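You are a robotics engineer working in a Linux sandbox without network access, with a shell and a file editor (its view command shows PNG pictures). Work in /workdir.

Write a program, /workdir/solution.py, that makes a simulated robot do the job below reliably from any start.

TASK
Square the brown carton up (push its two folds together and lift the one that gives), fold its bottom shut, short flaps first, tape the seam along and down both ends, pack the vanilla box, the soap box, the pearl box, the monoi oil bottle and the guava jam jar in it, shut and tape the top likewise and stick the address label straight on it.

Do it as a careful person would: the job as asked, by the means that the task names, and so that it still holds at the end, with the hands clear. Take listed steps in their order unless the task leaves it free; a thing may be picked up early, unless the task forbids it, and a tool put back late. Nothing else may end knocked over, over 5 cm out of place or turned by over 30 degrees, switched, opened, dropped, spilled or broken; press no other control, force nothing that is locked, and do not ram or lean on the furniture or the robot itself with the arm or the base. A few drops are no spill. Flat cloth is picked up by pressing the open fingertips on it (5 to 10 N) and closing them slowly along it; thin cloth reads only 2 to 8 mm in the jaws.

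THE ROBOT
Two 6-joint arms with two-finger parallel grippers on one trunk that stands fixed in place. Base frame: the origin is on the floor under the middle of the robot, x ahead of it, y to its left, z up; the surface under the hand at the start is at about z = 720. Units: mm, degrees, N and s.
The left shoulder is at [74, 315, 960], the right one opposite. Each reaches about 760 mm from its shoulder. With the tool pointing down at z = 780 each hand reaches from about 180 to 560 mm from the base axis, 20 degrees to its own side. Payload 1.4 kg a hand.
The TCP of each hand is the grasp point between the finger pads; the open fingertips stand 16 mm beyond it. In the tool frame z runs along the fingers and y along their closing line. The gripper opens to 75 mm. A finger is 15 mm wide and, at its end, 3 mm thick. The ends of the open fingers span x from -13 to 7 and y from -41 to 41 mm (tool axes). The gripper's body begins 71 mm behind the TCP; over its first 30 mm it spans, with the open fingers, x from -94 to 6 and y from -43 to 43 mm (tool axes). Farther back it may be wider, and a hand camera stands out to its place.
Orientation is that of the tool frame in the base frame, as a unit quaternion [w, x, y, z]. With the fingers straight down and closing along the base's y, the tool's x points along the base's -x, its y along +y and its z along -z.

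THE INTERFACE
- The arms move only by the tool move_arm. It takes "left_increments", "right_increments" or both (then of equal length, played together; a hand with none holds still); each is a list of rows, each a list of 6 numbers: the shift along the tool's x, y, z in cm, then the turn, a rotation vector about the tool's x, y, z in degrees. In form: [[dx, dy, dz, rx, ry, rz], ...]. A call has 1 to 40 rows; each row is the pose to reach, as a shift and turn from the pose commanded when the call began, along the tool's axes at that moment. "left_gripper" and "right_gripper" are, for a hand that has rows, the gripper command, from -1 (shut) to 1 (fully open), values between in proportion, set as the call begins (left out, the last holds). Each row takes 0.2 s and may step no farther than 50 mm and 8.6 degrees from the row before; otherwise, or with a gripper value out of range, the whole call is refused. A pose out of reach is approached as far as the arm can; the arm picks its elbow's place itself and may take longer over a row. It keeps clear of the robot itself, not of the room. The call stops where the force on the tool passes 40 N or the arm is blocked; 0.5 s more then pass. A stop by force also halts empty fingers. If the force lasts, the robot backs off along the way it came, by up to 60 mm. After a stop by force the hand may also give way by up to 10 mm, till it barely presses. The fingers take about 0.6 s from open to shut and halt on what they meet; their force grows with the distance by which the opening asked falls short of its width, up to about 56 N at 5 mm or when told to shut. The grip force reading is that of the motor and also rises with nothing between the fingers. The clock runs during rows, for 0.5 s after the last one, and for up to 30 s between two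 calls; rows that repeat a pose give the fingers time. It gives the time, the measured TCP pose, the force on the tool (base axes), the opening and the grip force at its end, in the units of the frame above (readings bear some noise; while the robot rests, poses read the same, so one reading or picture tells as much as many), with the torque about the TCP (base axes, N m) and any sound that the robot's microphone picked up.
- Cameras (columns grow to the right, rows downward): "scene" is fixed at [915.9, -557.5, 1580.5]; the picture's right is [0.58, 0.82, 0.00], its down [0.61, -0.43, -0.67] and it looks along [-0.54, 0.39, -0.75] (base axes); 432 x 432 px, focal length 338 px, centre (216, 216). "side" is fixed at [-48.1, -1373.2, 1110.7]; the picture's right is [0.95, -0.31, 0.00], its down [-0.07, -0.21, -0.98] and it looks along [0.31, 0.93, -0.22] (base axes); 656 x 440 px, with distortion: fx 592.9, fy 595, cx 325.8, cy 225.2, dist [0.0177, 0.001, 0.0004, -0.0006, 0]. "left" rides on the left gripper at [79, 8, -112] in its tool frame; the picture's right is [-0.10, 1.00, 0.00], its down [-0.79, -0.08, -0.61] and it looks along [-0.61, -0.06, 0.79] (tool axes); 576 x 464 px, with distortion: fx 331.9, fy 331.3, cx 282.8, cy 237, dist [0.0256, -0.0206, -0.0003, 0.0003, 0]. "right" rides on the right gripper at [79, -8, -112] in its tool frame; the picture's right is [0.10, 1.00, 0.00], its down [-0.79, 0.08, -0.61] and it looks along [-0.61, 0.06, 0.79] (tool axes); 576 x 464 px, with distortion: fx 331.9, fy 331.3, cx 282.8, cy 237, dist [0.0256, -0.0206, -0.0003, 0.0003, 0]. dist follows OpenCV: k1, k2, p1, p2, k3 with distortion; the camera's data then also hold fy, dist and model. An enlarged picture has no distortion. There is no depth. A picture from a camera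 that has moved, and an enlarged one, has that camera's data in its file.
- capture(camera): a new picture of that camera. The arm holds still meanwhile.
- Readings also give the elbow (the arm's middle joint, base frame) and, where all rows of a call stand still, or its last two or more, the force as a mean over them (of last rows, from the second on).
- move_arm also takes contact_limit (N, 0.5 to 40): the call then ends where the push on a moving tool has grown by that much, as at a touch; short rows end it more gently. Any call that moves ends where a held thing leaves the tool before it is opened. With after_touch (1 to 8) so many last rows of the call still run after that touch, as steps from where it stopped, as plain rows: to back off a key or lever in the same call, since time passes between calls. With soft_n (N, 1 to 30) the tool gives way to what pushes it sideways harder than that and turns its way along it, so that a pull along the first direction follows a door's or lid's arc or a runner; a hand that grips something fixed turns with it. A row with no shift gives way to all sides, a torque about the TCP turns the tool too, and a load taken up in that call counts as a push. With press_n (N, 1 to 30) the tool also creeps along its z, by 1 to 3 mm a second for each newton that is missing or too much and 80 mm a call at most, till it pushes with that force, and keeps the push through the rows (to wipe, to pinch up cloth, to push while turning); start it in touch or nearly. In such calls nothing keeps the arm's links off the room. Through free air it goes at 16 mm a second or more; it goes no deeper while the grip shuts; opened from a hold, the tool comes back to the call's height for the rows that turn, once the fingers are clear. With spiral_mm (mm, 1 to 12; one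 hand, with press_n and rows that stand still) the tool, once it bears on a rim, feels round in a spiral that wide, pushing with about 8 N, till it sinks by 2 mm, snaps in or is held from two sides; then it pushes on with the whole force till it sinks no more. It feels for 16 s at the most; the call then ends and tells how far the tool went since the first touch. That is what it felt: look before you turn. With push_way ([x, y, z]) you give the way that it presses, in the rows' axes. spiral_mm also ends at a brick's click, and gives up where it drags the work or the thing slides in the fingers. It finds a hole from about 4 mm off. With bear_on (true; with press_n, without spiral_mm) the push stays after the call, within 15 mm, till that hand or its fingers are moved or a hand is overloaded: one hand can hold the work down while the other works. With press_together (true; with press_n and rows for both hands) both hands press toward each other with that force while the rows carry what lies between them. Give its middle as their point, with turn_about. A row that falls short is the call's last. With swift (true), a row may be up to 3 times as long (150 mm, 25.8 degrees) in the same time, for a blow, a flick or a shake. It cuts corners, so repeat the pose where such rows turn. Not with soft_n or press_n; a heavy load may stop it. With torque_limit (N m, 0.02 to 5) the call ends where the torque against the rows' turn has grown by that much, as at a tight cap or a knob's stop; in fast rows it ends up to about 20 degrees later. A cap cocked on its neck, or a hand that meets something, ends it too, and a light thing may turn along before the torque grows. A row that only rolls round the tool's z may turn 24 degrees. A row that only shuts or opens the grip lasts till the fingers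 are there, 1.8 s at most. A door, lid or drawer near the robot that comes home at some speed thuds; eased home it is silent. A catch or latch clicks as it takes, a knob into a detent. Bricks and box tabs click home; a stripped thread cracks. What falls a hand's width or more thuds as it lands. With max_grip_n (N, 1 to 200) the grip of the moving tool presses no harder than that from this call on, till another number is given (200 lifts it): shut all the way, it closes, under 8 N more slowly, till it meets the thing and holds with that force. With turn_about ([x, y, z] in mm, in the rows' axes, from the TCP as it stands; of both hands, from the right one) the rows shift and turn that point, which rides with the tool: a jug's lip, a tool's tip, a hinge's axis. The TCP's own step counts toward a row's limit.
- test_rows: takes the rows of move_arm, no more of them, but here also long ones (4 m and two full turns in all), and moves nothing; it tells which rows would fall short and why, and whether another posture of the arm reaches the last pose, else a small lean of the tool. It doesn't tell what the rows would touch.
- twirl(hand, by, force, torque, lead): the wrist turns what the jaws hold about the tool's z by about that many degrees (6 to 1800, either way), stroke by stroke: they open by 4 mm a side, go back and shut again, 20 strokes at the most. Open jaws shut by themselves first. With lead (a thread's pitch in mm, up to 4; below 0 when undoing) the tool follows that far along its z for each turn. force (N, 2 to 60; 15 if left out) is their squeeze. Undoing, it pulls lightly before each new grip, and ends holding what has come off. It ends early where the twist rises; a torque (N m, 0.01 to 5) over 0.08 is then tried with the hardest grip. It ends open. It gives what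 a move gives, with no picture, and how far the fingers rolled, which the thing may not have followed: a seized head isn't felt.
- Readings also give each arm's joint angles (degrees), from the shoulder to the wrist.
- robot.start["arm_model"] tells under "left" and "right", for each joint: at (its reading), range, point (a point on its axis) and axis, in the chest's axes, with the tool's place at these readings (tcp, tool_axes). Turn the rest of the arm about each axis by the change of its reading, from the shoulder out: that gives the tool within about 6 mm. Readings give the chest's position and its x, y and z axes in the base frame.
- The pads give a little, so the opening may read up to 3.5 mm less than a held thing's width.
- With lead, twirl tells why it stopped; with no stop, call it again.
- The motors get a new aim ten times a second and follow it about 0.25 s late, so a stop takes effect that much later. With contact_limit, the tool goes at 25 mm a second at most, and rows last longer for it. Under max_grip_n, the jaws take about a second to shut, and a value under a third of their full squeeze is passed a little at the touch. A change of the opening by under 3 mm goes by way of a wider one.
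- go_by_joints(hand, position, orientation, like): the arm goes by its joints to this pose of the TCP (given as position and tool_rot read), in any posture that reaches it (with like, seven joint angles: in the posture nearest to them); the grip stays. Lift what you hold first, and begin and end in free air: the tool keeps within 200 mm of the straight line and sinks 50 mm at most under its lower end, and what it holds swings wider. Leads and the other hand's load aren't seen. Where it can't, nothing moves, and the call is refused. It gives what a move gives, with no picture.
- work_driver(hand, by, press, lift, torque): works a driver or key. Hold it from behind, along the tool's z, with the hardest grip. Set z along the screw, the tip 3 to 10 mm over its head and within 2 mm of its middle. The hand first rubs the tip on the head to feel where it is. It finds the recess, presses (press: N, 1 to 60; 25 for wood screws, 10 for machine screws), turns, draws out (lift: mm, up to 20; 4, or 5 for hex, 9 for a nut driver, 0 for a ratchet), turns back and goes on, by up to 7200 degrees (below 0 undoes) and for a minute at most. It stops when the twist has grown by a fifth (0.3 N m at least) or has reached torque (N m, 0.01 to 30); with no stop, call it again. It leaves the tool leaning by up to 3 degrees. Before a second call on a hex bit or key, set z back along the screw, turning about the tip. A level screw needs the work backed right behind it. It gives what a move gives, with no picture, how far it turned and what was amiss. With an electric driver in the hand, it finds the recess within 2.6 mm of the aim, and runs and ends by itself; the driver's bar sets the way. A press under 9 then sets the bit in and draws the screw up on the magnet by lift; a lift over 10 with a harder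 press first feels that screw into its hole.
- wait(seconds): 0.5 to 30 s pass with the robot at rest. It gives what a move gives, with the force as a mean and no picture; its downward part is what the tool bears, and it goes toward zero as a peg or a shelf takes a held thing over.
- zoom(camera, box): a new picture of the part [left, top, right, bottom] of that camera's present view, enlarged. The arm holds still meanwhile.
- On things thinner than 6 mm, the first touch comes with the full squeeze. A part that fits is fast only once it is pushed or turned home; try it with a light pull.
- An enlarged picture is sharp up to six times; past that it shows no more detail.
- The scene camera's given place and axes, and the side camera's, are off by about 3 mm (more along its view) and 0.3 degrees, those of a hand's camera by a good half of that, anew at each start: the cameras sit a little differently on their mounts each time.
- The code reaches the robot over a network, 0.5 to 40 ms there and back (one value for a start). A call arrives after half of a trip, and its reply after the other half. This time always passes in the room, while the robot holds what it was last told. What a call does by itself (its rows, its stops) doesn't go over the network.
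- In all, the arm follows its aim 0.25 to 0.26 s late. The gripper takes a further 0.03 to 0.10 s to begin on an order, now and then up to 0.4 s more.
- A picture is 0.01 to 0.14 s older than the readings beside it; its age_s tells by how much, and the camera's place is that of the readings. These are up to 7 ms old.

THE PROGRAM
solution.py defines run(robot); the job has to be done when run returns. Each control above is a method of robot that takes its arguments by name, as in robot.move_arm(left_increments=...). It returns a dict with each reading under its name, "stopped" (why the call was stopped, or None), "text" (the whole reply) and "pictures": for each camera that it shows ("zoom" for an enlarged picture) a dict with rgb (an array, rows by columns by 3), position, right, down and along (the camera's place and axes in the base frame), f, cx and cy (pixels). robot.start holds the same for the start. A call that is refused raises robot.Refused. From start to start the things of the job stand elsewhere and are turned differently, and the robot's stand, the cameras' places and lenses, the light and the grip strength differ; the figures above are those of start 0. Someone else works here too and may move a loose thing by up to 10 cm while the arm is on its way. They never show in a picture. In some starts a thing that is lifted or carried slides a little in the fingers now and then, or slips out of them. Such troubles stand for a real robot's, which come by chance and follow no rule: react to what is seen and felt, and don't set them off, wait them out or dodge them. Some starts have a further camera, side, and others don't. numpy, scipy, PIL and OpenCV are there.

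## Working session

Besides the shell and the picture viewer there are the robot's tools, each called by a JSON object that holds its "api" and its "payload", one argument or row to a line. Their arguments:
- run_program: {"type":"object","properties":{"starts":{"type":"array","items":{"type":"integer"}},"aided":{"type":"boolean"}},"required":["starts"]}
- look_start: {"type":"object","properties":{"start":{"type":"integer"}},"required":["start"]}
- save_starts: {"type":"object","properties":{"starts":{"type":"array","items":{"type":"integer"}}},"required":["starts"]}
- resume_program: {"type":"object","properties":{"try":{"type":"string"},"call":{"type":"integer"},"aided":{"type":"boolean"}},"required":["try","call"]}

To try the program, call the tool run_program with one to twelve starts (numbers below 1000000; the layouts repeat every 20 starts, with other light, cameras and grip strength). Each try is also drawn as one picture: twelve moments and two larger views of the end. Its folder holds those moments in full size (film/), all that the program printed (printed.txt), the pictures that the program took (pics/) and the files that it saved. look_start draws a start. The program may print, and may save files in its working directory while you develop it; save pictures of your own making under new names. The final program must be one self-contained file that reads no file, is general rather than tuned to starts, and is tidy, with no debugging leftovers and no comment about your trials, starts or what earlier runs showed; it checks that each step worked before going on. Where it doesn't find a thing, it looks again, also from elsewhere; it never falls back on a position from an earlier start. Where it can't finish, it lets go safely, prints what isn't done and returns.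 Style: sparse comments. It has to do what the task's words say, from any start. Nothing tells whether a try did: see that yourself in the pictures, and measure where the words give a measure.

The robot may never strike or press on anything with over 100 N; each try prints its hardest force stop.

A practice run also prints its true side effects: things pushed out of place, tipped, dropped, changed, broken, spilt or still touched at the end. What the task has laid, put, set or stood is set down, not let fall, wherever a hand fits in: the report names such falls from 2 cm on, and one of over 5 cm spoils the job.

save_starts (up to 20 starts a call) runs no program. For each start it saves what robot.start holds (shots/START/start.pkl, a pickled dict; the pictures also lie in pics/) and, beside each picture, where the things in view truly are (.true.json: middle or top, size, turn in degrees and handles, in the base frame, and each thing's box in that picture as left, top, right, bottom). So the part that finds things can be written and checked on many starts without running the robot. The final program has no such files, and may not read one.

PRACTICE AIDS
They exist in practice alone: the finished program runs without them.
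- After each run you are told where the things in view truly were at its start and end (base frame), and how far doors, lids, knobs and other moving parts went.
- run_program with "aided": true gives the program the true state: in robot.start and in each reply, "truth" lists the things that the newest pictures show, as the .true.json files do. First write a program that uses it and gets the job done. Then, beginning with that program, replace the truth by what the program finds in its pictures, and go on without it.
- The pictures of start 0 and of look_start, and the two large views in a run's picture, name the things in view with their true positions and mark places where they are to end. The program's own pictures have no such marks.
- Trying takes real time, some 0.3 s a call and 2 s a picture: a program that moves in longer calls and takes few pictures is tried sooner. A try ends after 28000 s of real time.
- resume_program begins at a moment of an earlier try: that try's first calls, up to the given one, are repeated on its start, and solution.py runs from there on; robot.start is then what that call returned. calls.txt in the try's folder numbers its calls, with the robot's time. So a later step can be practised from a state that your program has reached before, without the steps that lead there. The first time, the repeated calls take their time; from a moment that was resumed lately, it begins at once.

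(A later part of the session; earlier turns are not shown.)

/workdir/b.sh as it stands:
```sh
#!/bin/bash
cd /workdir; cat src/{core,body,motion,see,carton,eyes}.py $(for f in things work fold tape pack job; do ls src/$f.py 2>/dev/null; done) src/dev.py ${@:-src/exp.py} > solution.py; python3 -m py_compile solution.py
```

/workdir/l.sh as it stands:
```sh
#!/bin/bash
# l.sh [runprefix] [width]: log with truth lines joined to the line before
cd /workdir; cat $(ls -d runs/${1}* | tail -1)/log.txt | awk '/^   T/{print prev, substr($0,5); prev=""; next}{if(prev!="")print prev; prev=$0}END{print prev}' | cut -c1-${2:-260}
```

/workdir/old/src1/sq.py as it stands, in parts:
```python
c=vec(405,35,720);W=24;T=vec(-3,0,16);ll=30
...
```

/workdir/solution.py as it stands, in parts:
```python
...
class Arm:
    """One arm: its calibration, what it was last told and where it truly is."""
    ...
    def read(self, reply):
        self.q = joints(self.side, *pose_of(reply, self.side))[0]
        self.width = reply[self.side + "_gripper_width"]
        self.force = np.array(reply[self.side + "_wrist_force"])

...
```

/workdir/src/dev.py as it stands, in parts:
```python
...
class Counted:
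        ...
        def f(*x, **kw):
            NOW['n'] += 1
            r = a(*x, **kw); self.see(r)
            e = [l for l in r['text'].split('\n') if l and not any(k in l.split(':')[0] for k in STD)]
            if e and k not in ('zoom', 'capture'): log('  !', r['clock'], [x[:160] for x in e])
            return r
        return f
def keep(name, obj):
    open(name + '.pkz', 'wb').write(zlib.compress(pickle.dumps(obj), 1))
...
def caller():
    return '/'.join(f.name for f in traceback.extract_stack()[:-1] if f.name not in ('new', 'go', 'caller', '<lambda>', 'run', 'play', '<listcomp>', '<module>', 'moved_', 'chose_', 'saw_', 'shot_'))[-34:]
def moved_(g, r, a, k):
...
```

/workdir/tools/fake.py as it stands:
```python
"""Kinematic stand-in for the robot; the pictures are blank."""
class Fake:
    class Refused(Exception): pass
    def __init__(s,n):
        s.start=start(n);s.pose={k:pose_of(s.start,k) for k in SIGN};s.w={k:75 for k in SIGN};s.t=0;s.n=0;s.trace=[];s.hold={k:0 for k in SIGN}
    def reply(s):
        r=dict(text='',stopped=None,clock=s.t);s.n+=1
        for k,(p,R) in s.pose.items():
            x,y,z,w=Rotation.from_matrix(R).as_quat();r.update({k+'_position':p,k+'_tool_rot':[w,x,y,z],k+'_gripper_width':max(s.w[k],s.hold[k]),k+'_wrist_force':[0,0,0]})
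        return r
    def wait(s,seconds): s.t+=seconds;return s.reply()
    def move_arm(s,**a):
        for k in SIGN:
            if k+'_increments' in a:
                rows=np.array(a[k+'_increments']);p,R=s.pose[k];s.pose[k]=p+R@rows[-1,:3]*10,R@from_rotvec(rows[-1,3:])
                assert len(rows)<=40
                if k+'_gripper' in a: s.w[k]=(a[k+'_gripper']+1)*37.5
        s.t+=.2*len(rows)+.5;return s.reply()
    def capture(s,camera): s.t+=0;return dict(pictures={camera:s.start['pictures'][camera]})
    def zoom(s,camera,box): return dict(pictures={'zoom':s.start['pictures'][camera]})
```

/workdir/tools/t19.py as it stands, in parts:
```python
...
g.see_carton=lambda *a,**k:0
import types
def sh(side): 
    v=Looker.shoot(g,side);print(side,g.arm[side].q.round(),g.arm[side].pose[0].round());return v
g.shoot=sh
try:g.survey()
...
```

```bash
cd /workdir && ./l.sh 044 200
```

```text
== 0 survey
m1 t1 _main/_run_code/survey/home/travel l e0,0,-1 F1,1,0 w75 addr=565,295,795,-90,0 brow=405,35,722,-90,0 bbf=0 btf=0 fbf=0 i=0 lbf=0 rbf=0 rw=2 guav=444,419,753,-56,0 mono=242,315,759,64,0 pear=313,
m2 t4 _main/_run_code/survey/home/travel r e-1,0,-1 F3,-1,2 w74 blue=424,-371,749,10,0
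  fit_carton share 0.94 doubt 0.3
  SAW v2 lying [401.9  30.5  -0.3] w2 0,0,0,0 0,0,0,0 off 3 
m6 t8 /calibrate_arms/look/arrive/travel l e-2,0,2 F0,2,0 w75 ftf=0 ltf=0
m8 t11 /calibrate_arms/look/arrive/travel l e-2,1,-4 F4,-1,1 w75 labe=591,295,757,-90,0
m10 t14 /calibrate_arms/look/arrive/travel l e-1,2,1 F-1,2,0 w75 
m12 t17 /calibrate_arms/look/arrive/travel l e0,0,-1 F0,0,0 w75 
m14 t20 /calibrate_arms/look/arrive/travel l e1,0,2 F1,0,0 w75 
m16 t23 /calibrate_arms/look/arrive/travel l e-3,-1,0 F2,-1,0 w75 
m18 t25 /calibrate_arms/look/arrive/travel l e0,-1,1 F-4,2,-1 w75 
m20 t28 /survey/calibrate_arms/home/travel l e-1,1,-1 F3,1,2 w75 
m21 t31 /calibrate_arms/look/arrive/travel r e3,0,2 F1,1,0 w74 rtf=0
m23 t33 /calibrate_arms/look/arrive/travel r e1,-1,-2 F4,1,0 w74 
m25 t38 /calibrate_arms/look/arrive/travel r e1,1,0 F0,-2,-1 w74 
m27 t41 /calibrate_arms/look/arrive/travel r e-1,-1,0 F2,1,0 w74 
m29 t44 /calibrate_arms/look/arrive/travel r e1,2,1 F-4,-3,-1 w74 
m31 t48 /calibrate_arms/look/arrive/travel r e-1,1,-1 F0,1,0 w74 
m33 t50 /calibrate_arms/look/arrive/travel r e-1,0,-1 F-3,-2,0 w74 
m35 t55 /survey/calibrate_arms/home/travel r e-1,-3,0 F2,-2,2 w74 
  fit_carton share 0.95 doubt 0.3
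  SAW v18 lying [402.1  30.3  -0.2] w2 0,0,0,0 0,0,0,0 off 0 
m37 t63 run_code/survey/look/arrive/travel l e-1,-1,0 F1,1,1 w75 
m39 t65 run_code/survey/look/arrive/travel l e-1,0,0 F-4,0,-2 w75 
m41 t67 _main/_run_code/survey/home/travel l e-1,-2,0 F1,2,0 w75 
  find label [565.2 296.   -0.1] 0.64 v[21, 19, 20]
  find guava jam jar [444.4 420.9   0. ] 0.52 v[21, 19, 20]
  find monoi oil bottle [242.  317.8   0. ] 0.51 v[21, 19, 20]
  find soap box [348.2 302.8 -38.2] 0.51 v[21, 19, 20]
  find pearl box [311.9 403.6  35.7] 0.42 v[21, 19, 20]
m43 t74 run_code/survey/look/arrive/travel r e0,0,-1 F0,0,0 w74 
m45 t76 run_code/survey/look/arrive/travel r e0,-1,-1 F-1,0,0 w74 
m47 t78 _main/_run_code/survey/home/travel r e1,0,0 F1,0,-1 w74 
  find tape gun [ 424.  -373.2   10.2] 0.47 v[24, 22, 23]
  find vanilla box [ 488.3 -577.6   -1.5] 0.65 v[24, 22, 23]
Traceback (most recent call last):
  File "solution.py", line 1282, in play
    keep('ck%02d' % (k + 1), ({a: b for a, b in g.__dict__.items() if a != 'robot'}, NOW, TRUTH))
    ~~~~^^^^^^^^^^^^^^^^^^^^^^^^^^^^^^^^^^^^^^^^^^^^^^^^^^^^^^^^^^^^^^^^^^^^^^^^^^^^^^^^^^^^^^^^^
  File "solution.py", line 1234, in keep
    open(name + '.pkz', 'wb').write(zlib.compress(pickle.dumps(obj), 1))
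                                                  ~~~~~~~~~~~~^^^^^
_pickle.PicklingError: Can't pickle <class '<run_path>.Arm'>: import of module '<run_path>' failed
223.0 [721.2 -32.  859. ] {'label': array([565.2, 296. ,  -0.1]), 'guava jam jar': array([444.4, 420.9,   0. ]), 'monoi oil bottle': array([242. , 317.8,   0. ]), 'soap box': array([348.2, 302.8, -38.
```

```bash
cd /workdir && python3 - <<'E'
s=open('src/dev.py').read()
s=s.replace("def keep(name, obj):","import types\nsys.modules['sol'] = _M = types.ModuleType('sol')\nfor _c in [c for c in list(globals().values()) if isinstance(c, type) and c.__module__ == Arm.__module__]: _c.__module__ = 'sol'; setattr(_M, _c.__name__, _c)\ndef keep(name, obj):")
s=s.replace("'chose_', 'saw_', 'shot_'))","'chose_', 'saw_', 'shot_') and f.name[0] != '_' and 'run' not in f.name and f.name != 'main')")
open('src/dev.py','w').write(s)
E
wc old/src1/*; cat old/src1/sq.py old/src1/flip.py; sed -n '/^def side2/,$p' runs/037_start0/solution.py | head -70
```

```text
   40   250  1677 old/src1/body.py
    1    99   659 old/src1/cal_dev.py
   85   465  2831 old/src1/core.py
   80   494  4290 old/src1/dev.py
   27    65  1545 old/src1/exp.py
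   32    98  1744 old/src1/flaps.py
    8    26   455 old/src1/flip.py
   20    49  1076 old/src1/gun.py
  177   977  7793 old/src1/motion.py
   27    59  1514 old/src1/sq.py
   10    30   769 old/src1/tape.py
  507  2612 24353 total
c=vec(405,35,720);W=24;T=vec(-3,0,16);ll=30
def L(y,z,lean): return tip(c+vec(0,y,z),rot(X,-lean)@down(0,0))
def V(th,lam,sh=0,dy=0,dz=0):
    t,l=np.radians([th,lam])
    ky,kz=-120-170*np.cos(t),7+170*np.sin(t)
    ny=ky+min(W/np.cos(l),-3.5*np.sin(t)+W*np.sin(l)/np.tan(t)+W*np.cos(l))
    return tip(c+vec(0,ny+sh+dy,kz+dz),rot(X,lam)@down(0,0),(-3,W/2,16))
def go(g,th,P,sh=0,left=True,zl=1,lam=None,H=0):
    t=np.radians(th)
    f=vec(0,np.cos(t),-np.sin(t))*P+H*vec(0,np.sin(t),np.cos(t))
    g.right.push=(f,T); g.left.push=(vec(0,-max(f[1],0),-1 if zl<2 else 0),T) if left else None
    g.move(left=L(124+sh,zl,ll) if left else None,right=V(th,lam or np.interp(th,[15,70,90,135],[10,35,40,25]),sh),speed=60,hold=1);brief(g,'th%d'%th);tr(g)
def square(g):
    g.move(left=L(133,150,ll),right=V(2,10,0,-8,150),grip={'left':0,'right':W})
    g.move(left=L(135,20,ll),right=V(2,10,0,-8,20));g.settle('left','right')
    g.move(left=L(133,2,ll),right=V(2,10,0,-8,-1),speed=40)
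    g.move(left=L(124,1,ll),right=V(2,10,0,0,-1),speed=40)
    for F,z in [(10,-1),(10,12),(14,12),(18,12),(22,12)]:
        g.left.push=(vec(0,-F,-1),T);g.right.push=(vec(0,F,0),T)
        g.move(left=L(124,1,ll),right=V(2,10,0,0,z),speed=40,hold=1)
        tr(g)
        if ANG['w']>3: break
    for th,P in [(12,14),(25,11),(45,8),(65,7),(88,5)]: go(g,th,P,H=2)
    go(g,88,2,0,zl=15,H=1);go(g,88,2,-120,zl=15,H=0)
    go(g,88,7,-120,zl=15,H=2)
    g.left.push=None
    g.move(left=[L(50,30,ll),L(180,250,20)]);tr(g,'left gone')
def side(s,p,dl,pitch,roll):
    R=rot(Y,pitch-90)@rot(X,-SIGN[s]*(90-dl))@down()@rot(Z,roll*-SIGN[s])
    return tip(p,R)
def both(g,c,dy,pitch,roll,F=0,sp=80,dl=40):
    for s in SIGN: g.arm[s].push=(vec(0,-SIGN[s]*F,0),T)
    goal={s:side(s,c+vec(0,SIGN[s]*(122+dy),0),dl,pitch,roll) for s in SIGN}
    m=[g.arm[s].margin(*goal[s]) for s in SIGN]
    g.move(**goal,speed=sp,grip={'left':0,'right':0});brief(g,'%s %d %d m%d,%d'%(c,pitch,roll,*m));tr(g)
def side2(s,p,yaw,dl,pitch,roll,gap=0):
    R=rot(Z,yaw)@rot(Y,pitch-90)@rot(X,-SIGN[s]*(90-dl))@down()@rot(Z,roll*-SIGN[s])
    return tip(p+rot(Z,yaw)@Y*SIGN[s]*(88+gap),R)
def two(g,p,yaw,pitch,roll,F=0,gap=0,dl=35,sp=80):
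    for s in SIGN: g.arm[s].push=(rot(Z,yaw)@vec(0,-SIGN[s]*F,0),T)
    g.move(**{s:side2(s,p,yaw,dl,pitch,roll,gap) for s in SIGN},speed=sp,grip={'left':0,'right':0});brief(g,'%s %d %d %s'%(p,pitch,roll,chk(g)));tr(g)
def run(robot):
    g,_=resume(robot,'035_start0','cut')
    g.left.push=g.right.push=None
    p,R=g.left.aim;g.move(left=[(p+vec(-20,40,60),R),(vec(330,300,1000),down(-20,20))])
    Rg=rot(Z,10);c=vec(424,-371,749);p,R=c+Rg@GRASP,Rg@down(0,BETA)
    q,Q=g.right.aim
    g.move(right=(q+vec(0,-60,20),Q))
    g.swing('right',(p+vec(0,0,120),R));g.move(right=(p+vec(0,0,25),R));g.settle('right');gt(g,'above')
    g.right.load=None
    g.move(right=(p,R),speed=40);gt(g,'down');g.grip('right',50);g.move(right=(p+vec(0,0,110),R));gt(g,'left')
    snap(g,'gun',c,200);log(TRUTH['blue tape gun'])
    K,yaw=centre();log(K,yaw);P=K-15*Z
    for s in SIGN:
        p,R=side2(s,P,yaw,35,35,-55,40);g.swing(s,(p+80*Z,R),grip={s:0})
    two(g,P,yaw,35,-55,gap=15);g.settle('left','right');mark(g,'pre')
    two(g,P,yaw,35,-55,sp=40);two(g,P,yaw,35,-55,F=7)
    Q=vec(410,0,915)
    two(g,P+40*Z,yaw,35,-55,F=7)
    for u in np.linspace(0,1,7): two(g,Q,0,35+55*u,-55+150*u,F=7)
    snap(g,'a',Q,240)
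    two(g,vec(410,0,815),0,90,95,F=7);two(g,vec(410,0,790),0,90,95,F=7,sp=30)
    two(g,vec(410,0,790),0,90,95,gap=25,sp=40)
    snap(g,'b',Q,240)
    two(g,vec(410,0,900),0,90,60,gap=90)
    mark(g,'over')
```

View /workdir/start0/pics/000_scene.png

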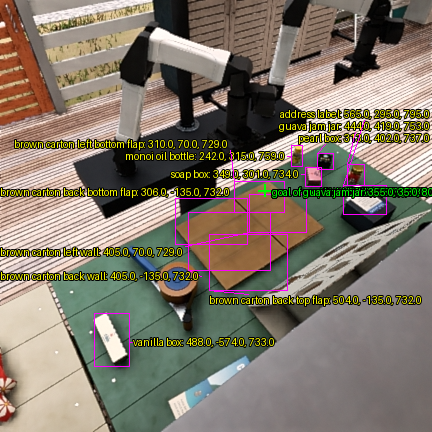

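```bash
cd /workdir && cat old/src1/flaps.py old/src1/gun.py old/src1/tape.py; for r in 022 026 028 032 035 038 040 041; do echo "#### $r"; sed -n '/^def run(robot)/,$p' runs/${r}_start0/solution.py | cut -c1-220 | head -42; done
```

```text
C=vec(406,0.5,861)
def arc(n,half,up,th,r,gap,C=C):
    t=np.radians(th);nn=n*np.cos(t)+Z*np.sin(t)
    return C+n*half+up*Z+r*(Z*np.cos(t)-n*np.sin(t))+(2+gap)*nn,nn
def sflap(s,th,r=66,gap=0,lam=None):
    lam=lam or np.interp(th,[0,110,150],[40,35,12])
    p,nn=arc(SIGN[s]*Y,121.7,52,th,r,gap)
    return tip(p,rot(X,-SIGN[s]*lam)@down(-90*SIGN[s]),(np.interp(th+lam,[80,100],[-13,7]),0,16)),nn
def sgo(g,ths,tag='',F=0,sides=SIGN,**k):
    for s in sides: g.arm[s].push=(-F*sflap(s,ths[-1])[1],T)
    g.move(**{s:[sflap(s,th,**k)[0] for th in ths] for s in sides},speed=80,hold=1);brief(g,'%s th%d'%(tag,ths[-1]));tr(g)

def lflap(s,K,yaw,th,r=68,gap=0):
    n=rot(Z,yaw)@Y*SIGN[s]
    p,nn=arc(n,87,55.5,th,r,gap+3,K)
    return tip(p,rot(Z,yaw)@rot(X,-SIGN[s]*28)@down(0,25)),nn
def lgo(g,K,yaw,ths,tag='',F=0,sides=SIGN,**k):
    for s in sides: g.arm[s].push=(-F*lflap(s,K,yaw,ths[-1])[1],T)
    goal={s:[lflap(s,K,yaw,th,**k)[0] for th in ths] for s in sides}
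    g.move(**goal,speed=80,hold=1);brief(g,'%s th%d %s'%(tag,ths[-1],chk(g)));tr(g)
def chk(g):
    return 'm%d,%d g%d'%(*[a.margin(*a.aim) for a in g.arm.values()],gap(*[arm_balls(s,*a.aim) for s,a in g.arm.items()]))
def centre():
    t=TRUTH['brown carton'];return vec(*t['centre'])+87*rot(Z,t['yaw']+90)@X,t['yaw']+180
def other(s): return 'left' if s=='right' else 'right'
def straddle(K,yaw,a,h): return tip(K+rot(Z,yaw)@vec(a,0,57.5+h),down(yaw,35),(5,0,16))
def lfold(g,K,yaw,s,ths,down_n):
    o=other(s)
    for th in ths:
        goal,nn=lflap(s,K,yaw,th,r=np.interp(th,[50,90],[72,62]))
        g.arm[s].push=(-6*nn,T);g.arm[o].push=(6*nn*vec(1,1,0)-Z*down_n,T)
        g.move(**{s:goal,o:g.arm[o].aim},speed=80,hold=1);brief(g,'%s th%d %s'%(s,th,chk(g)));tr(g)
ROLLER=vec(141.5,-50.5,0);GRASP=vec(-48,-17,-5);BETA=40
def gunR(travel,psi):
    t=rot(Z,travel)@X;a=np.radians(psi)
    gx=-Z*np.cos(a)-t*np.sin(a);gy=-t*np.cos(a)+Z*np.sin(a)
    return np.column_stack([gx,gy,np.cross(gx,gy)])
def gunpose(roller,Rg): return roller-Rg@(ROLLER-GRASP),Rg@down(0,BETA)
def ingun(p): return down(0,BETA).T@(p-GRASP)
def roller_of(a): p,R=a.pose; return p+R@ingun(ROLLER)
def gt(g,tag=''):
    a=g.right;p,R=a.pose
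    t=[t for t in g.reply.get('truth',[]) if 'gun' in t['name']]
    log(tag,'t%.0f'%g.reply['clock'],'roller',roller_of(a),'e',roller_of(a)-a.aim[0]-a.aim[1]@ingun(ROLLER),'F',a.force,'m%.0f'%a.margin(*a.aim),'gun-mine',[vec(*x['centre'])-p-R@ingun(vec(0,0,0)) for x in t])
def takegun(g):
    t=TRUTH['blue tape gun'];Rg=rot(Z,t['yaw']);c=vec(*t['centre'])
    p,R=c+Rg@GRASP,Rg@down(0,BETA)
    g.swing('right',(p+vec(0,0,110),R),grip={'right':50})
    g.move(right=(p+vec(0,0,35),R));g.settle('right')
    g.move(right=(p,R),speed=60);g.settle('right');gt(g,'at')
    log('grip',g.grip('right',0));gt(g,'held')
    return p,R
class Tape:
    def __init__(s,g,off=12):
        s.g=g;s.K,s.yaw=centre();s.t=rot(Z,s.yaw+180)@X;s.top=s.K+57.5*Z+np.cross(Z,s.t)*off
    def __call__(s,a,z,psi,f=(0,0),sp=50,pic=None,at=None):
        g=s.g;g.right.push=(s.t*f[0]+Z*f[1],ingun(ROLLER))
        g.move(right=gunpose(s.top+s.t*a+Z*z,gunR(s.yaw+180,psi)),speed=sp,hold=2)
        r=roller_of(g.right)-s.top;F=g.right.force-Z*-4.5;v=np.cross(Z,s.t);gx=g.right.pose[1]@down(0,BETA).T@X
        log('%d %d %d %s %s'%(a,z,psi,f,chk(g)),'at %.0f,%.0f,%.0f psi%.0f'%(r@s.t,r@v,r[2],np.degrees(np.arctan2(-gx@s.t,-gx[2]))),'F %.0f,%.0f,%.0f'%(F@s.t,F@v,F[2]));tr(g)
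        if pic: s.pic(pic,a if at is None else at)
    def pic(s,pic,a): snap(s.g,pic,s.top+s.t*a,120);snap(s.g,pic,s.top+s.t*a+10*Z,100,'side')
#### 022
def run(robot):
    g,_=resume(robot,'021_start0','set')
    cc=vec(*TRUTH['brown carton']['centre']);cc[2]=807
    both(g,cc+130*Z,30,60,-30,sp=150)
    both(g,cc,15,60,-30);g.settle('left','right');both(g,cc,0,60,-30);both(g,cc,0,60,-30,7)
    both(g,cc+60*Z,0,60,-30,7)
    c=vec(400,0,900)
    both(g,c,0,70,-15,7)
    both(g,c,0,80,15,7)
    both(g,c,0,90,52,7)
    c[2]=863
    both(g,c,0,90,52,7,sp=40)
    both(g,c,0,90,52,0);both(g,c,25,90,52,0)
    both(g,c+160*Z,50,90,0,0,dl=60)
    snap(g,'a',c,300,'side');snap(g,'a',c,250)
    mark(g,'up')
#### 026
def run(robot):
    g,_=resume(robot,'022_start0','up')
    for s in SIGN: g.arm[s].push=None
    sgo(g,[0],gap=25);g.settle('left','right')
    sgo(g,[0],gap=0)
    for th in (15,40,65,90): sgo(g,[th-10,th],F=5)
    for s in SIGN:
        sgo(g,[100,115,130,145,155],F=3,sides=[s]);g.take(g.robot.wait(seconds=6));tr(g)
        sgo(g,[130,110,102],'back',F=4,sides=[s])
    sgo(g,[80,70,50,20],'back',gap=10)
    g.move(left=tip(vec(330,280,1030),down(-30,20)),right=tip(C+vec(-30,-130,180),down(90,30)))
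    K,yaw=centre()
    def pinch(K,yaw,dz=0): return K+rot(Z,yaw)@vec(0,87,126+dz),down(yaw,30)
    g.move(right=pinch(K,yaw,50),grip={'right':50});g.settle('right');g.move(right=pinch(K,yaw));g.grip('right',0,25);tr(g)
    K2=vec(440,-50,861)
    g.move(right=[pinch(K,yaw,20)]+[pinch(K+(K2-K)*u,yaw+(20-yaw)*u,20) for u in (.25,.5,.75,1)],speed=80);log(chk(g));tr(g)
    g.move(right=pinch(K2,20,-1),speed=40);g.grip('right',50);tr(g)
    g.move(right=[pinch(K2,20,50),(lflap('right',K2,20,0,gap=25)[0][0]+70*Z,lflap('right',K2,20,0)[0][1])])
    K,yaw=centre()
    g.move(**{s:(lflap(s,K,yaw,0,gap=25)[0][0]+60*Z,lflap(s,K,yaw,0)[0][1]) for s in SIGN},grip={'left':0,'right':0},max_grip_n=200)
    lgo(g,K,yaw,[0],gap=20);g.settle('left','right');lgo(g,K,yaw,[0])
    for th in (10,30,50,70,90): lgo(g,K,yaw,[th-5,th],F=6)
    snap(g,'a',K+80*Z,300,'side')
    g.take(g.robot.wait(seconds=20));tr(g)
    lgo(g,K,yaw,[80,70,60,50,40,30],'back')
    g.take(g.robot.wait(seconds=3));tr(g)
    mark(g,'long')
    snap(g,'a',K,250)
#### 028
def run(robot):
    g,_=resume(robot,'026_start0','long')
    g.left.push=g.right.push=None
    g.move(**{s:(a.aim[0]+vec(0,0,60),a.aim[1]) for s,a in g.arm.items()});tr(g)
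    K,yaw=centre()
    g.move(left=lflap('left',K,yaw,15,gap=10,r=130)[0],right=lflap('right',K,yaw,0,gap=30,r=120)[0])
    g.move(left=lflap('left',K,yaw,25,gap=10,r=72)[0],right=lflap('right',K,yaw,0,gap=25,r=70)[0])
    g.move(right=lflap('right',K,yaw,0,gap=8,r=-5)[0]);g.settle('left','right');tr(g)
    lfold(g,K,yaw,'left',[45,60,75,90],0)
    g.right.push=None;g.left.push=(-12*Z,T);K,yaw=centre()
    g.move(left=g.left.aim,right=[lflap('right',K,yaw,0,gap=20,r=0)[0],lflap('right',K,yaw,0,gap=10,r=72)[0]]);tr(g)
    lfold(g,K,yaw,'right',[5,15,30,45,60,75,90],12)
    g.take(g.robot.wait(seconds=20));tr(g)
    K,yaw=centre()
    lgo(g,K,yaw,[80,70,60,50,40,30],'back',gap=5)
    K,yaw=centre()
    g.move(right=tip(vec(400,-300,1020),down(0,20)),grip={'right':50})
    g.move(left=straddle(K,yaw,-60,90),grip={'left':75});g.settle('left');tr(g)
    g.move(left=straddle(K,yaw,-60,35),speed=60);tr(g)
    g.left.push=(vec(0,0,-12),T)
    g.move(left=straddle(K,yaw,-60,0),speed=40,hold=2);brief(g,'held '+chk(g));tr(g)
    p,R=takegun(g)
    g.right.load=(vec(0,0,4.2),ingun(vec(20,0,0)))
    g.move(right=(p+vec(0,0,250),R),speed=100);gt(g,'up')
    K,yaw=centre();t=rot(Z,yaw+180)@X
    g.swing('right',gunpose(K-t*110+Z*110,gunR(yaw+180,40)),speed=120,turn=25);gt(g,'over '+chk(g));tr(g)
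    mark(g,'gun')
    snap(g,'a',K+100*Z,300,'side');snap(g,'a',K+100*Z,300)
#### 032
def run(robot):
    g,_=resume(robot,'030_start0','gun')
    roll=Tape(g);K,yaw=roll.K,roll.yaw
    g.left.push=(vec(0,0,-16),T);g.move(left=straddle(K,yaw,-98,-2))
    roll(-155,20,32);roll(-155,-35,27);g.settle('right')
    roll(-138,-35,27,(5,0));roll(-138,-35,27,(8,0))
    roll(-138,-10,27,(8,2));roll(-136,15,29,(4,2));roll(-128,24,30,(1,1));roll(-112,22,32,(2,0),pic='edge',at=-100)
    roll(-108,14,34,(2,-9));roll(-80,14,34,(2,-9));roll(-45,14,30,(2,-9),pic='top',at=-80)
    g.left.push=None
    g.move(left=[straddle(K,yaw,-110,50),tip(vec(280,260,1000),down(0,30))]);tr(g)
    mark(g,'started')
    roll(0,14,33,(2,-9));roll(50,14,33,(2,-9));roll(105,14,33,(2,-9),pic='end',at=0)
    mark(g,'end')
    roll(105,25,33,(0,0));roll(150,20,33,(0,0),pic='over',at=100)
#### 035
def run(robot):
    g,_=resume(robot,'034_start0','wall')
    roll=Tape(g);K,yaw=roll.K,roll.yaw;t=roll.t
    hp=lambda h:tip(K+rot(Z,yaw)@vec(20,45,57.5+h),rot(Z,yaw-90)@down(0,40))
    roll(145,-50,50);roll(145,-12,50)
    g.left.push=(-10*Z+5*t,T);g.move(left=hp(0))
    roll(137,-12,50,(-6,0));roll(137,-30,50,(-6,0));roll(137,-52,52,(-6,0),pic='wall',at=120)
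    roll(137,-52,44,(-6,0));roll(140,-52,36,(-6,0));roll(143,-52,28,(-6,0),pic='a',at=120);roll(146,-52,20,(-6,0))
    g.left.push=(-8*Z,T);g.move(left=hp(0))
    roll(175,-40,30,pic='b',at=120)
    roll(175,60,30,pic='c',at=120)
    mark(g,'cut')
#### 038
def run(robot):
    g,_=resume(robot,'037_start0','pre')
    g.left.push=g.right.push=None
    g.move(**{s:(a.aim[0]+vec(-20,40*SIGN[s],130),a.aim[1]) for s,a in g.arm.items()})
    g.swing('right',(vec(330,-300,1000),down(0,20)))
    L=vec(565,295,795);R=down(0,60)@rot(Z,90);E=L-57*X
    g.swing('left',(E+vec(-50,0,110),R),grip={'left':22})
    g.move(left=tip(E+vec(-15,0,2),R,(-3,0,16)));g.settle('left')
    snap(g,'a',L,90);snap(g,'a',L,60,'side');handsnap(g,'h','left');lab(g,'a')
    g.move(left=tip(E+vec(12,0,-1),R,(-3,0,16)),speed=40);g.settle('left');lab(g,'in')
    mark(g,'in')
    g.grip('left',0,30);lab(g,'grip');snap(g,'b',L,90);snap(g,'b',L,60,'side')
    p,R=g.left.aim
    g.move(left=(p+vec(-3,0,15),R),speed=30);lab(g,'up')
    g.move(left=(p+vec(-10,0,40),R),speed=30);lab(g,'up');snap(g,'c',L,90);snap(g,'c',L,70,'side')
    g.move(left=(p+vec(-30,0,120),R),speed=40);lab(g,'up');snap(g,'d',L+vec(-30,0,100),90);snap(g,'d',L+vec(-30,0,100),70,'side');handsnap(g,'h','left')
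    mark(g,'held')
#### 040
def run(robot):
    g,_=resume(robot,'038_start0','held')
    K,yaw=centre();Rk=rot(Z,yaw);top=K+57.5*Z
    def H(a,h,pitch=62): return top+Rk@vec(a,40,h),down(yaw,pitch)@rot(Z,90)
    def P(a,b,h): return tip(top+Rk@vec(a,b,h),down(yaw+70,25)@rot(Z,-70*0),(3,0,16))
    p,R=g.left.aim;g.move(left=(p+vec(-20,0,110),R))
    g.swing('left',H(-25,110));g.move(left=H(-25,80));g.settle('left');lab(g,'over')
    for a,h,pt in [(-25,66,62),(-32,55,62),(-42,42,62),(-50,26,60),(-54,13,56)]:
        g.move(left=H(a,h,pt),speed=30,hold=1);lab(g,'%d %d'%(a,h))
    snap(g,'b',top,130);mark(g,'laid')
    g.grip('left',10);lab(g,'open');snap(g,'c',top,130)
    for a,h in [(-62,15),(-72,16),(-82,18),(-100,22)]:
        g.move(left=H(a,h,56),speed=20,hold=1);lab(g,'%d %d'%(a,h))
    snap(g,'d',top,130)
    g.move(left=H(-130,70,56));lab(g,'up');snap(g,'e',top,130)
    def P(a,b,h): return tip(top+Rk@vec(a,b,h),down(yaw-60,25),(3,0,16))
    g.move(left=P(30,40,60),grip={'left':0})
    for a in(30,0,-30,-48):
        g.move(left=P(a,40,12));g.left.push=(-6*Z,T);g.move(left=P(a,40,0),speed=30,hold=2);g.left.push=None;g.move(left=P(a,40,15));lab(g,'pressed')
    g.move(left=P(-45,140,100));lab(g,'off')
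    snap(g,'f',top,130)
#### 041
def run(robot):
    g,_=resume(robot,'040_start0','laid')
    K,yaw=centre();Rk=rot(Z,yaw);top=K+57.5*Z
    def H(a,h,pitch=56,b=40): return top+Rk@vec(a,b,h),down(yaw,pitch)@rot(Z,90)
    lb=np.vstack([arm_balls('left',*H(a,16),10) for a in(-54,-85)])
    best=(-1e9,)
    for d in range(-40,130,15):
      for lean in(0,10,20,30,40):
        for r in range(-90,150,20):
            R=rot(Z,d)@rot(Y,-lean)@rot(Z,-d)@down(r);P=tip(top+Rk@vec(10,40,0),R)
            m=g.right.margin(*P)
            if m>8:
                gp=gap(lb,arm_balls('right',*P));sc=min(gp,70)+min(m,20)-lean*.3
                if sc>best[0]: best=(sc,d,lean,r,m,gp,R)
    log(best[:-1]);R=best[-1]
    def P(a,b,h): return tip(top+Rk@vec(a,b,h),R)
    g.swing('right',P(10,-60,70),grip={'right':0});g.move(right=[P(10,40,40),P(10,40,12)]);g.settle('right')
    g.right.push=(-8*Z,T);g.move(right=P(10,40,0),speed=30,hold=3);lab(g,'press');mark(g,'press')
    g.grip('left',10);lab(g,'open');snap(g,'c',top,130)
    for a,h in [(-62,15),(-70,16),(-80,18),(-90,20),(-105,22)]:
        g.move(left=H(a,h,56),speed=20,hold=1);lab(g,'%d %d'%(a,h))
    snap(g,'d',top,130)
    g.move(left=H(-110,70,56,100));lab(g,'up');snap(g,'e',top,130)
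```

```bash
cd /workdir && for r in 016 021; do echo "#### $r"; sed -n '/^def run(robot)/,$p' runs/${r}_start0/solution.py | cut -c1-220 | head -22; done; cat runs/016_start0/log.txt | cut -c1-170 | tail -22; cat tools/t19.py | head -30
```

```text
#### 016
def run(robot):
    g,_=resume(robot,'014_start0','sq')
    sh=-102
    for hold in (0,20):
        for th in (100,118,135): go(g,th,np.interp(th,[100,130],[6,3]),sh,False,H=2)
        if hold: g.take(robot.wait(seconds=hold));tr(g)
        g.right.push=None
        for th in (125,110,100,90):
            g.move(right=V(th,30,sh,0,12),speed=60);brief(g,th);tr(g)
        for dy in (15,30,45,60,80):
            g.move(right=V(90,30,sh,-dy,10-dy*0.1),speed=60);brief(g,dy);tr(g)
        g.take(robot.wait(seconds=3));tr(g)
        th=ANG['w'];sh=TRUTH['brown carton']['centre'][1]-35-3
        g.move(right=[V(th,30,sh,-20,12),V(th,30,sh,0,6)],speed=60)
        for a in range(int(th)+5,100,10): go(g,a,7,sh,False,H=1)
        if hold==0: mark(g,'set')
    snap(g,'rel',c+vec(0,-50,60),300)
#### 021
def run(robot):
    g,_=resume(robot,'014_start0','sq')
    sh=-102
    for th in (100,118,135): go(g,th,np.interp(th,[100,130],[6,3]),sh,False,H=2)
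    g.take(robot.wait(seconds=30));g.robot.n+=1;tr(g)
    g.right.push=None
    g.move(right=[V(th,30,sh,0,12) for th in (125,110,100,90)]+[V(90,30,sh,-40,30)],speed=80);tr(g)
    mark(g,'set')
    cc=vec(*TRUTH['brown carton']['centre']);cc[2]=807
    def both(dy,z,pitch,roll,F=0,dx=0,sp=80):
        for s in SIGN: g.arm[s].push=(vec(0,-SIGN[s]*F,0),T)
        g.move(**{s:side(s,cc+vec(dx,SIGN[s]*(122+dy),z),40,pitch,roll) for s in SIGN},speed=sp,grip={'left':0,'right':0});brief(g,'%d %d %d'%(z,pitch,roll));tr(g)
    both(30,130,70,0,sp=150)
    both(15,0,70,0);g.settle('left','right');both(0,0,70,0);both(0,0,70,0,7)
    both(0,70,70,0,7)
    both(0,80,100,0,7)
    both(0,80,70,0,7)
    both(0,80,70,30,7)
    both(0,80,70,60,7)
    snap(g,'a',cc,300,'side')
    both(0,80,70,0,7)
    both(0,80,70,-30,7)
125 l e[ 1  0 -0] F[-0  0 -0] | r e[-1 -4 -8] F[ 2  0 -0]
   T  t76 w=123  C408,-80,722 y-90 t0
110 l e[ 1  0 -0] F[0 0 0] | r e[-1 -2 -7] F[-1  0  0]
   T  t78 w=109  C408,-80,722 y-90 t0
100 l e[ 1  0 -0] F[ 0 -0 -0] | r e[-1 -0 -4] F[ 2 -0 -1]
   T  t79 w=100  C408,-80,722 y-90 t0
90 l e[ 1  0 -0] F[ 0  0 -0] | r e[-0 -2 -4] F[-1 -0 -0]
   T  t80 w=94  C408,-80,722 y-90 t0
15 l e[ 1  0 -0] F[ 1 -1  0] | r e[ 2 -2 -1] F[ 0 -0 -0]
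   T  t81 w=93  C408,-80,722 y-90 t0
30 l e[ 1  0 -0] F[-0 -0  0] | r e[ 1 -1 -2] F[-4 -0 -0]
   T  t82 w=93  C408,-80,722 y-90 t0
45 l e[ 1  0 -0] F[ 0  0 -1] | r e[ 1 -1 -1] F[-2  1 -0]
   T  t83 w=93  C408,-80,722 y-90 t0
60 l e[ 1  0 -0] F[-0 -0 -1] | r e[ 1 -1 -1] F[-2 -0 -1]
   T  t84 w=93  C408,-80,722 y-90 t0
80 l e[ 1  0 -0] F[-1  0 -1] | r e[ 1 -1 -1] F[-3  1 -1]
   T  t85 w=93  C408,-80,722 y-90 t0
   T  t88 w=93  C408,-80,722 y-90 t0
th98 l e[ 1  0 -0] F[-0  0 -0] | r e[-1 -1 -3] F[0 1 8]
   T  t92 w=98  C408,-80,722 y-90 t0
   truth rel rw=98.2 rbf=0.0 bw=81.8 rtf=0.0 bbf=0.0 btf=0.0 fbf=0.0 ftf=0.0 [([408.0, -80.0, 722.0], -90.0, 0)]
exec(open('tools/common.py').read());exec(open('tools/fake.py').read())
E=[]
for n in range(20):
    g=Bench(Fake(n));v=g.masked(g.scene);e=table_edge(v);E.append(round(e));print(n,round(e),flat(truth(n)),poster_foot([v],vec(e+390,flat(truth(n))[1]-60,0))-[e,0,0])
g=Bench(Fake(0))
g.see_carton=lambda *a,**k:0
import types
def sh(side): 
    v=Looker.shoot(g,side);print(side,g.arm[side].q.round(),g.arm[side].pose[0].round());return v
g.shoot=sh
try:g.survey()
except Trouble as e:print(e)
```

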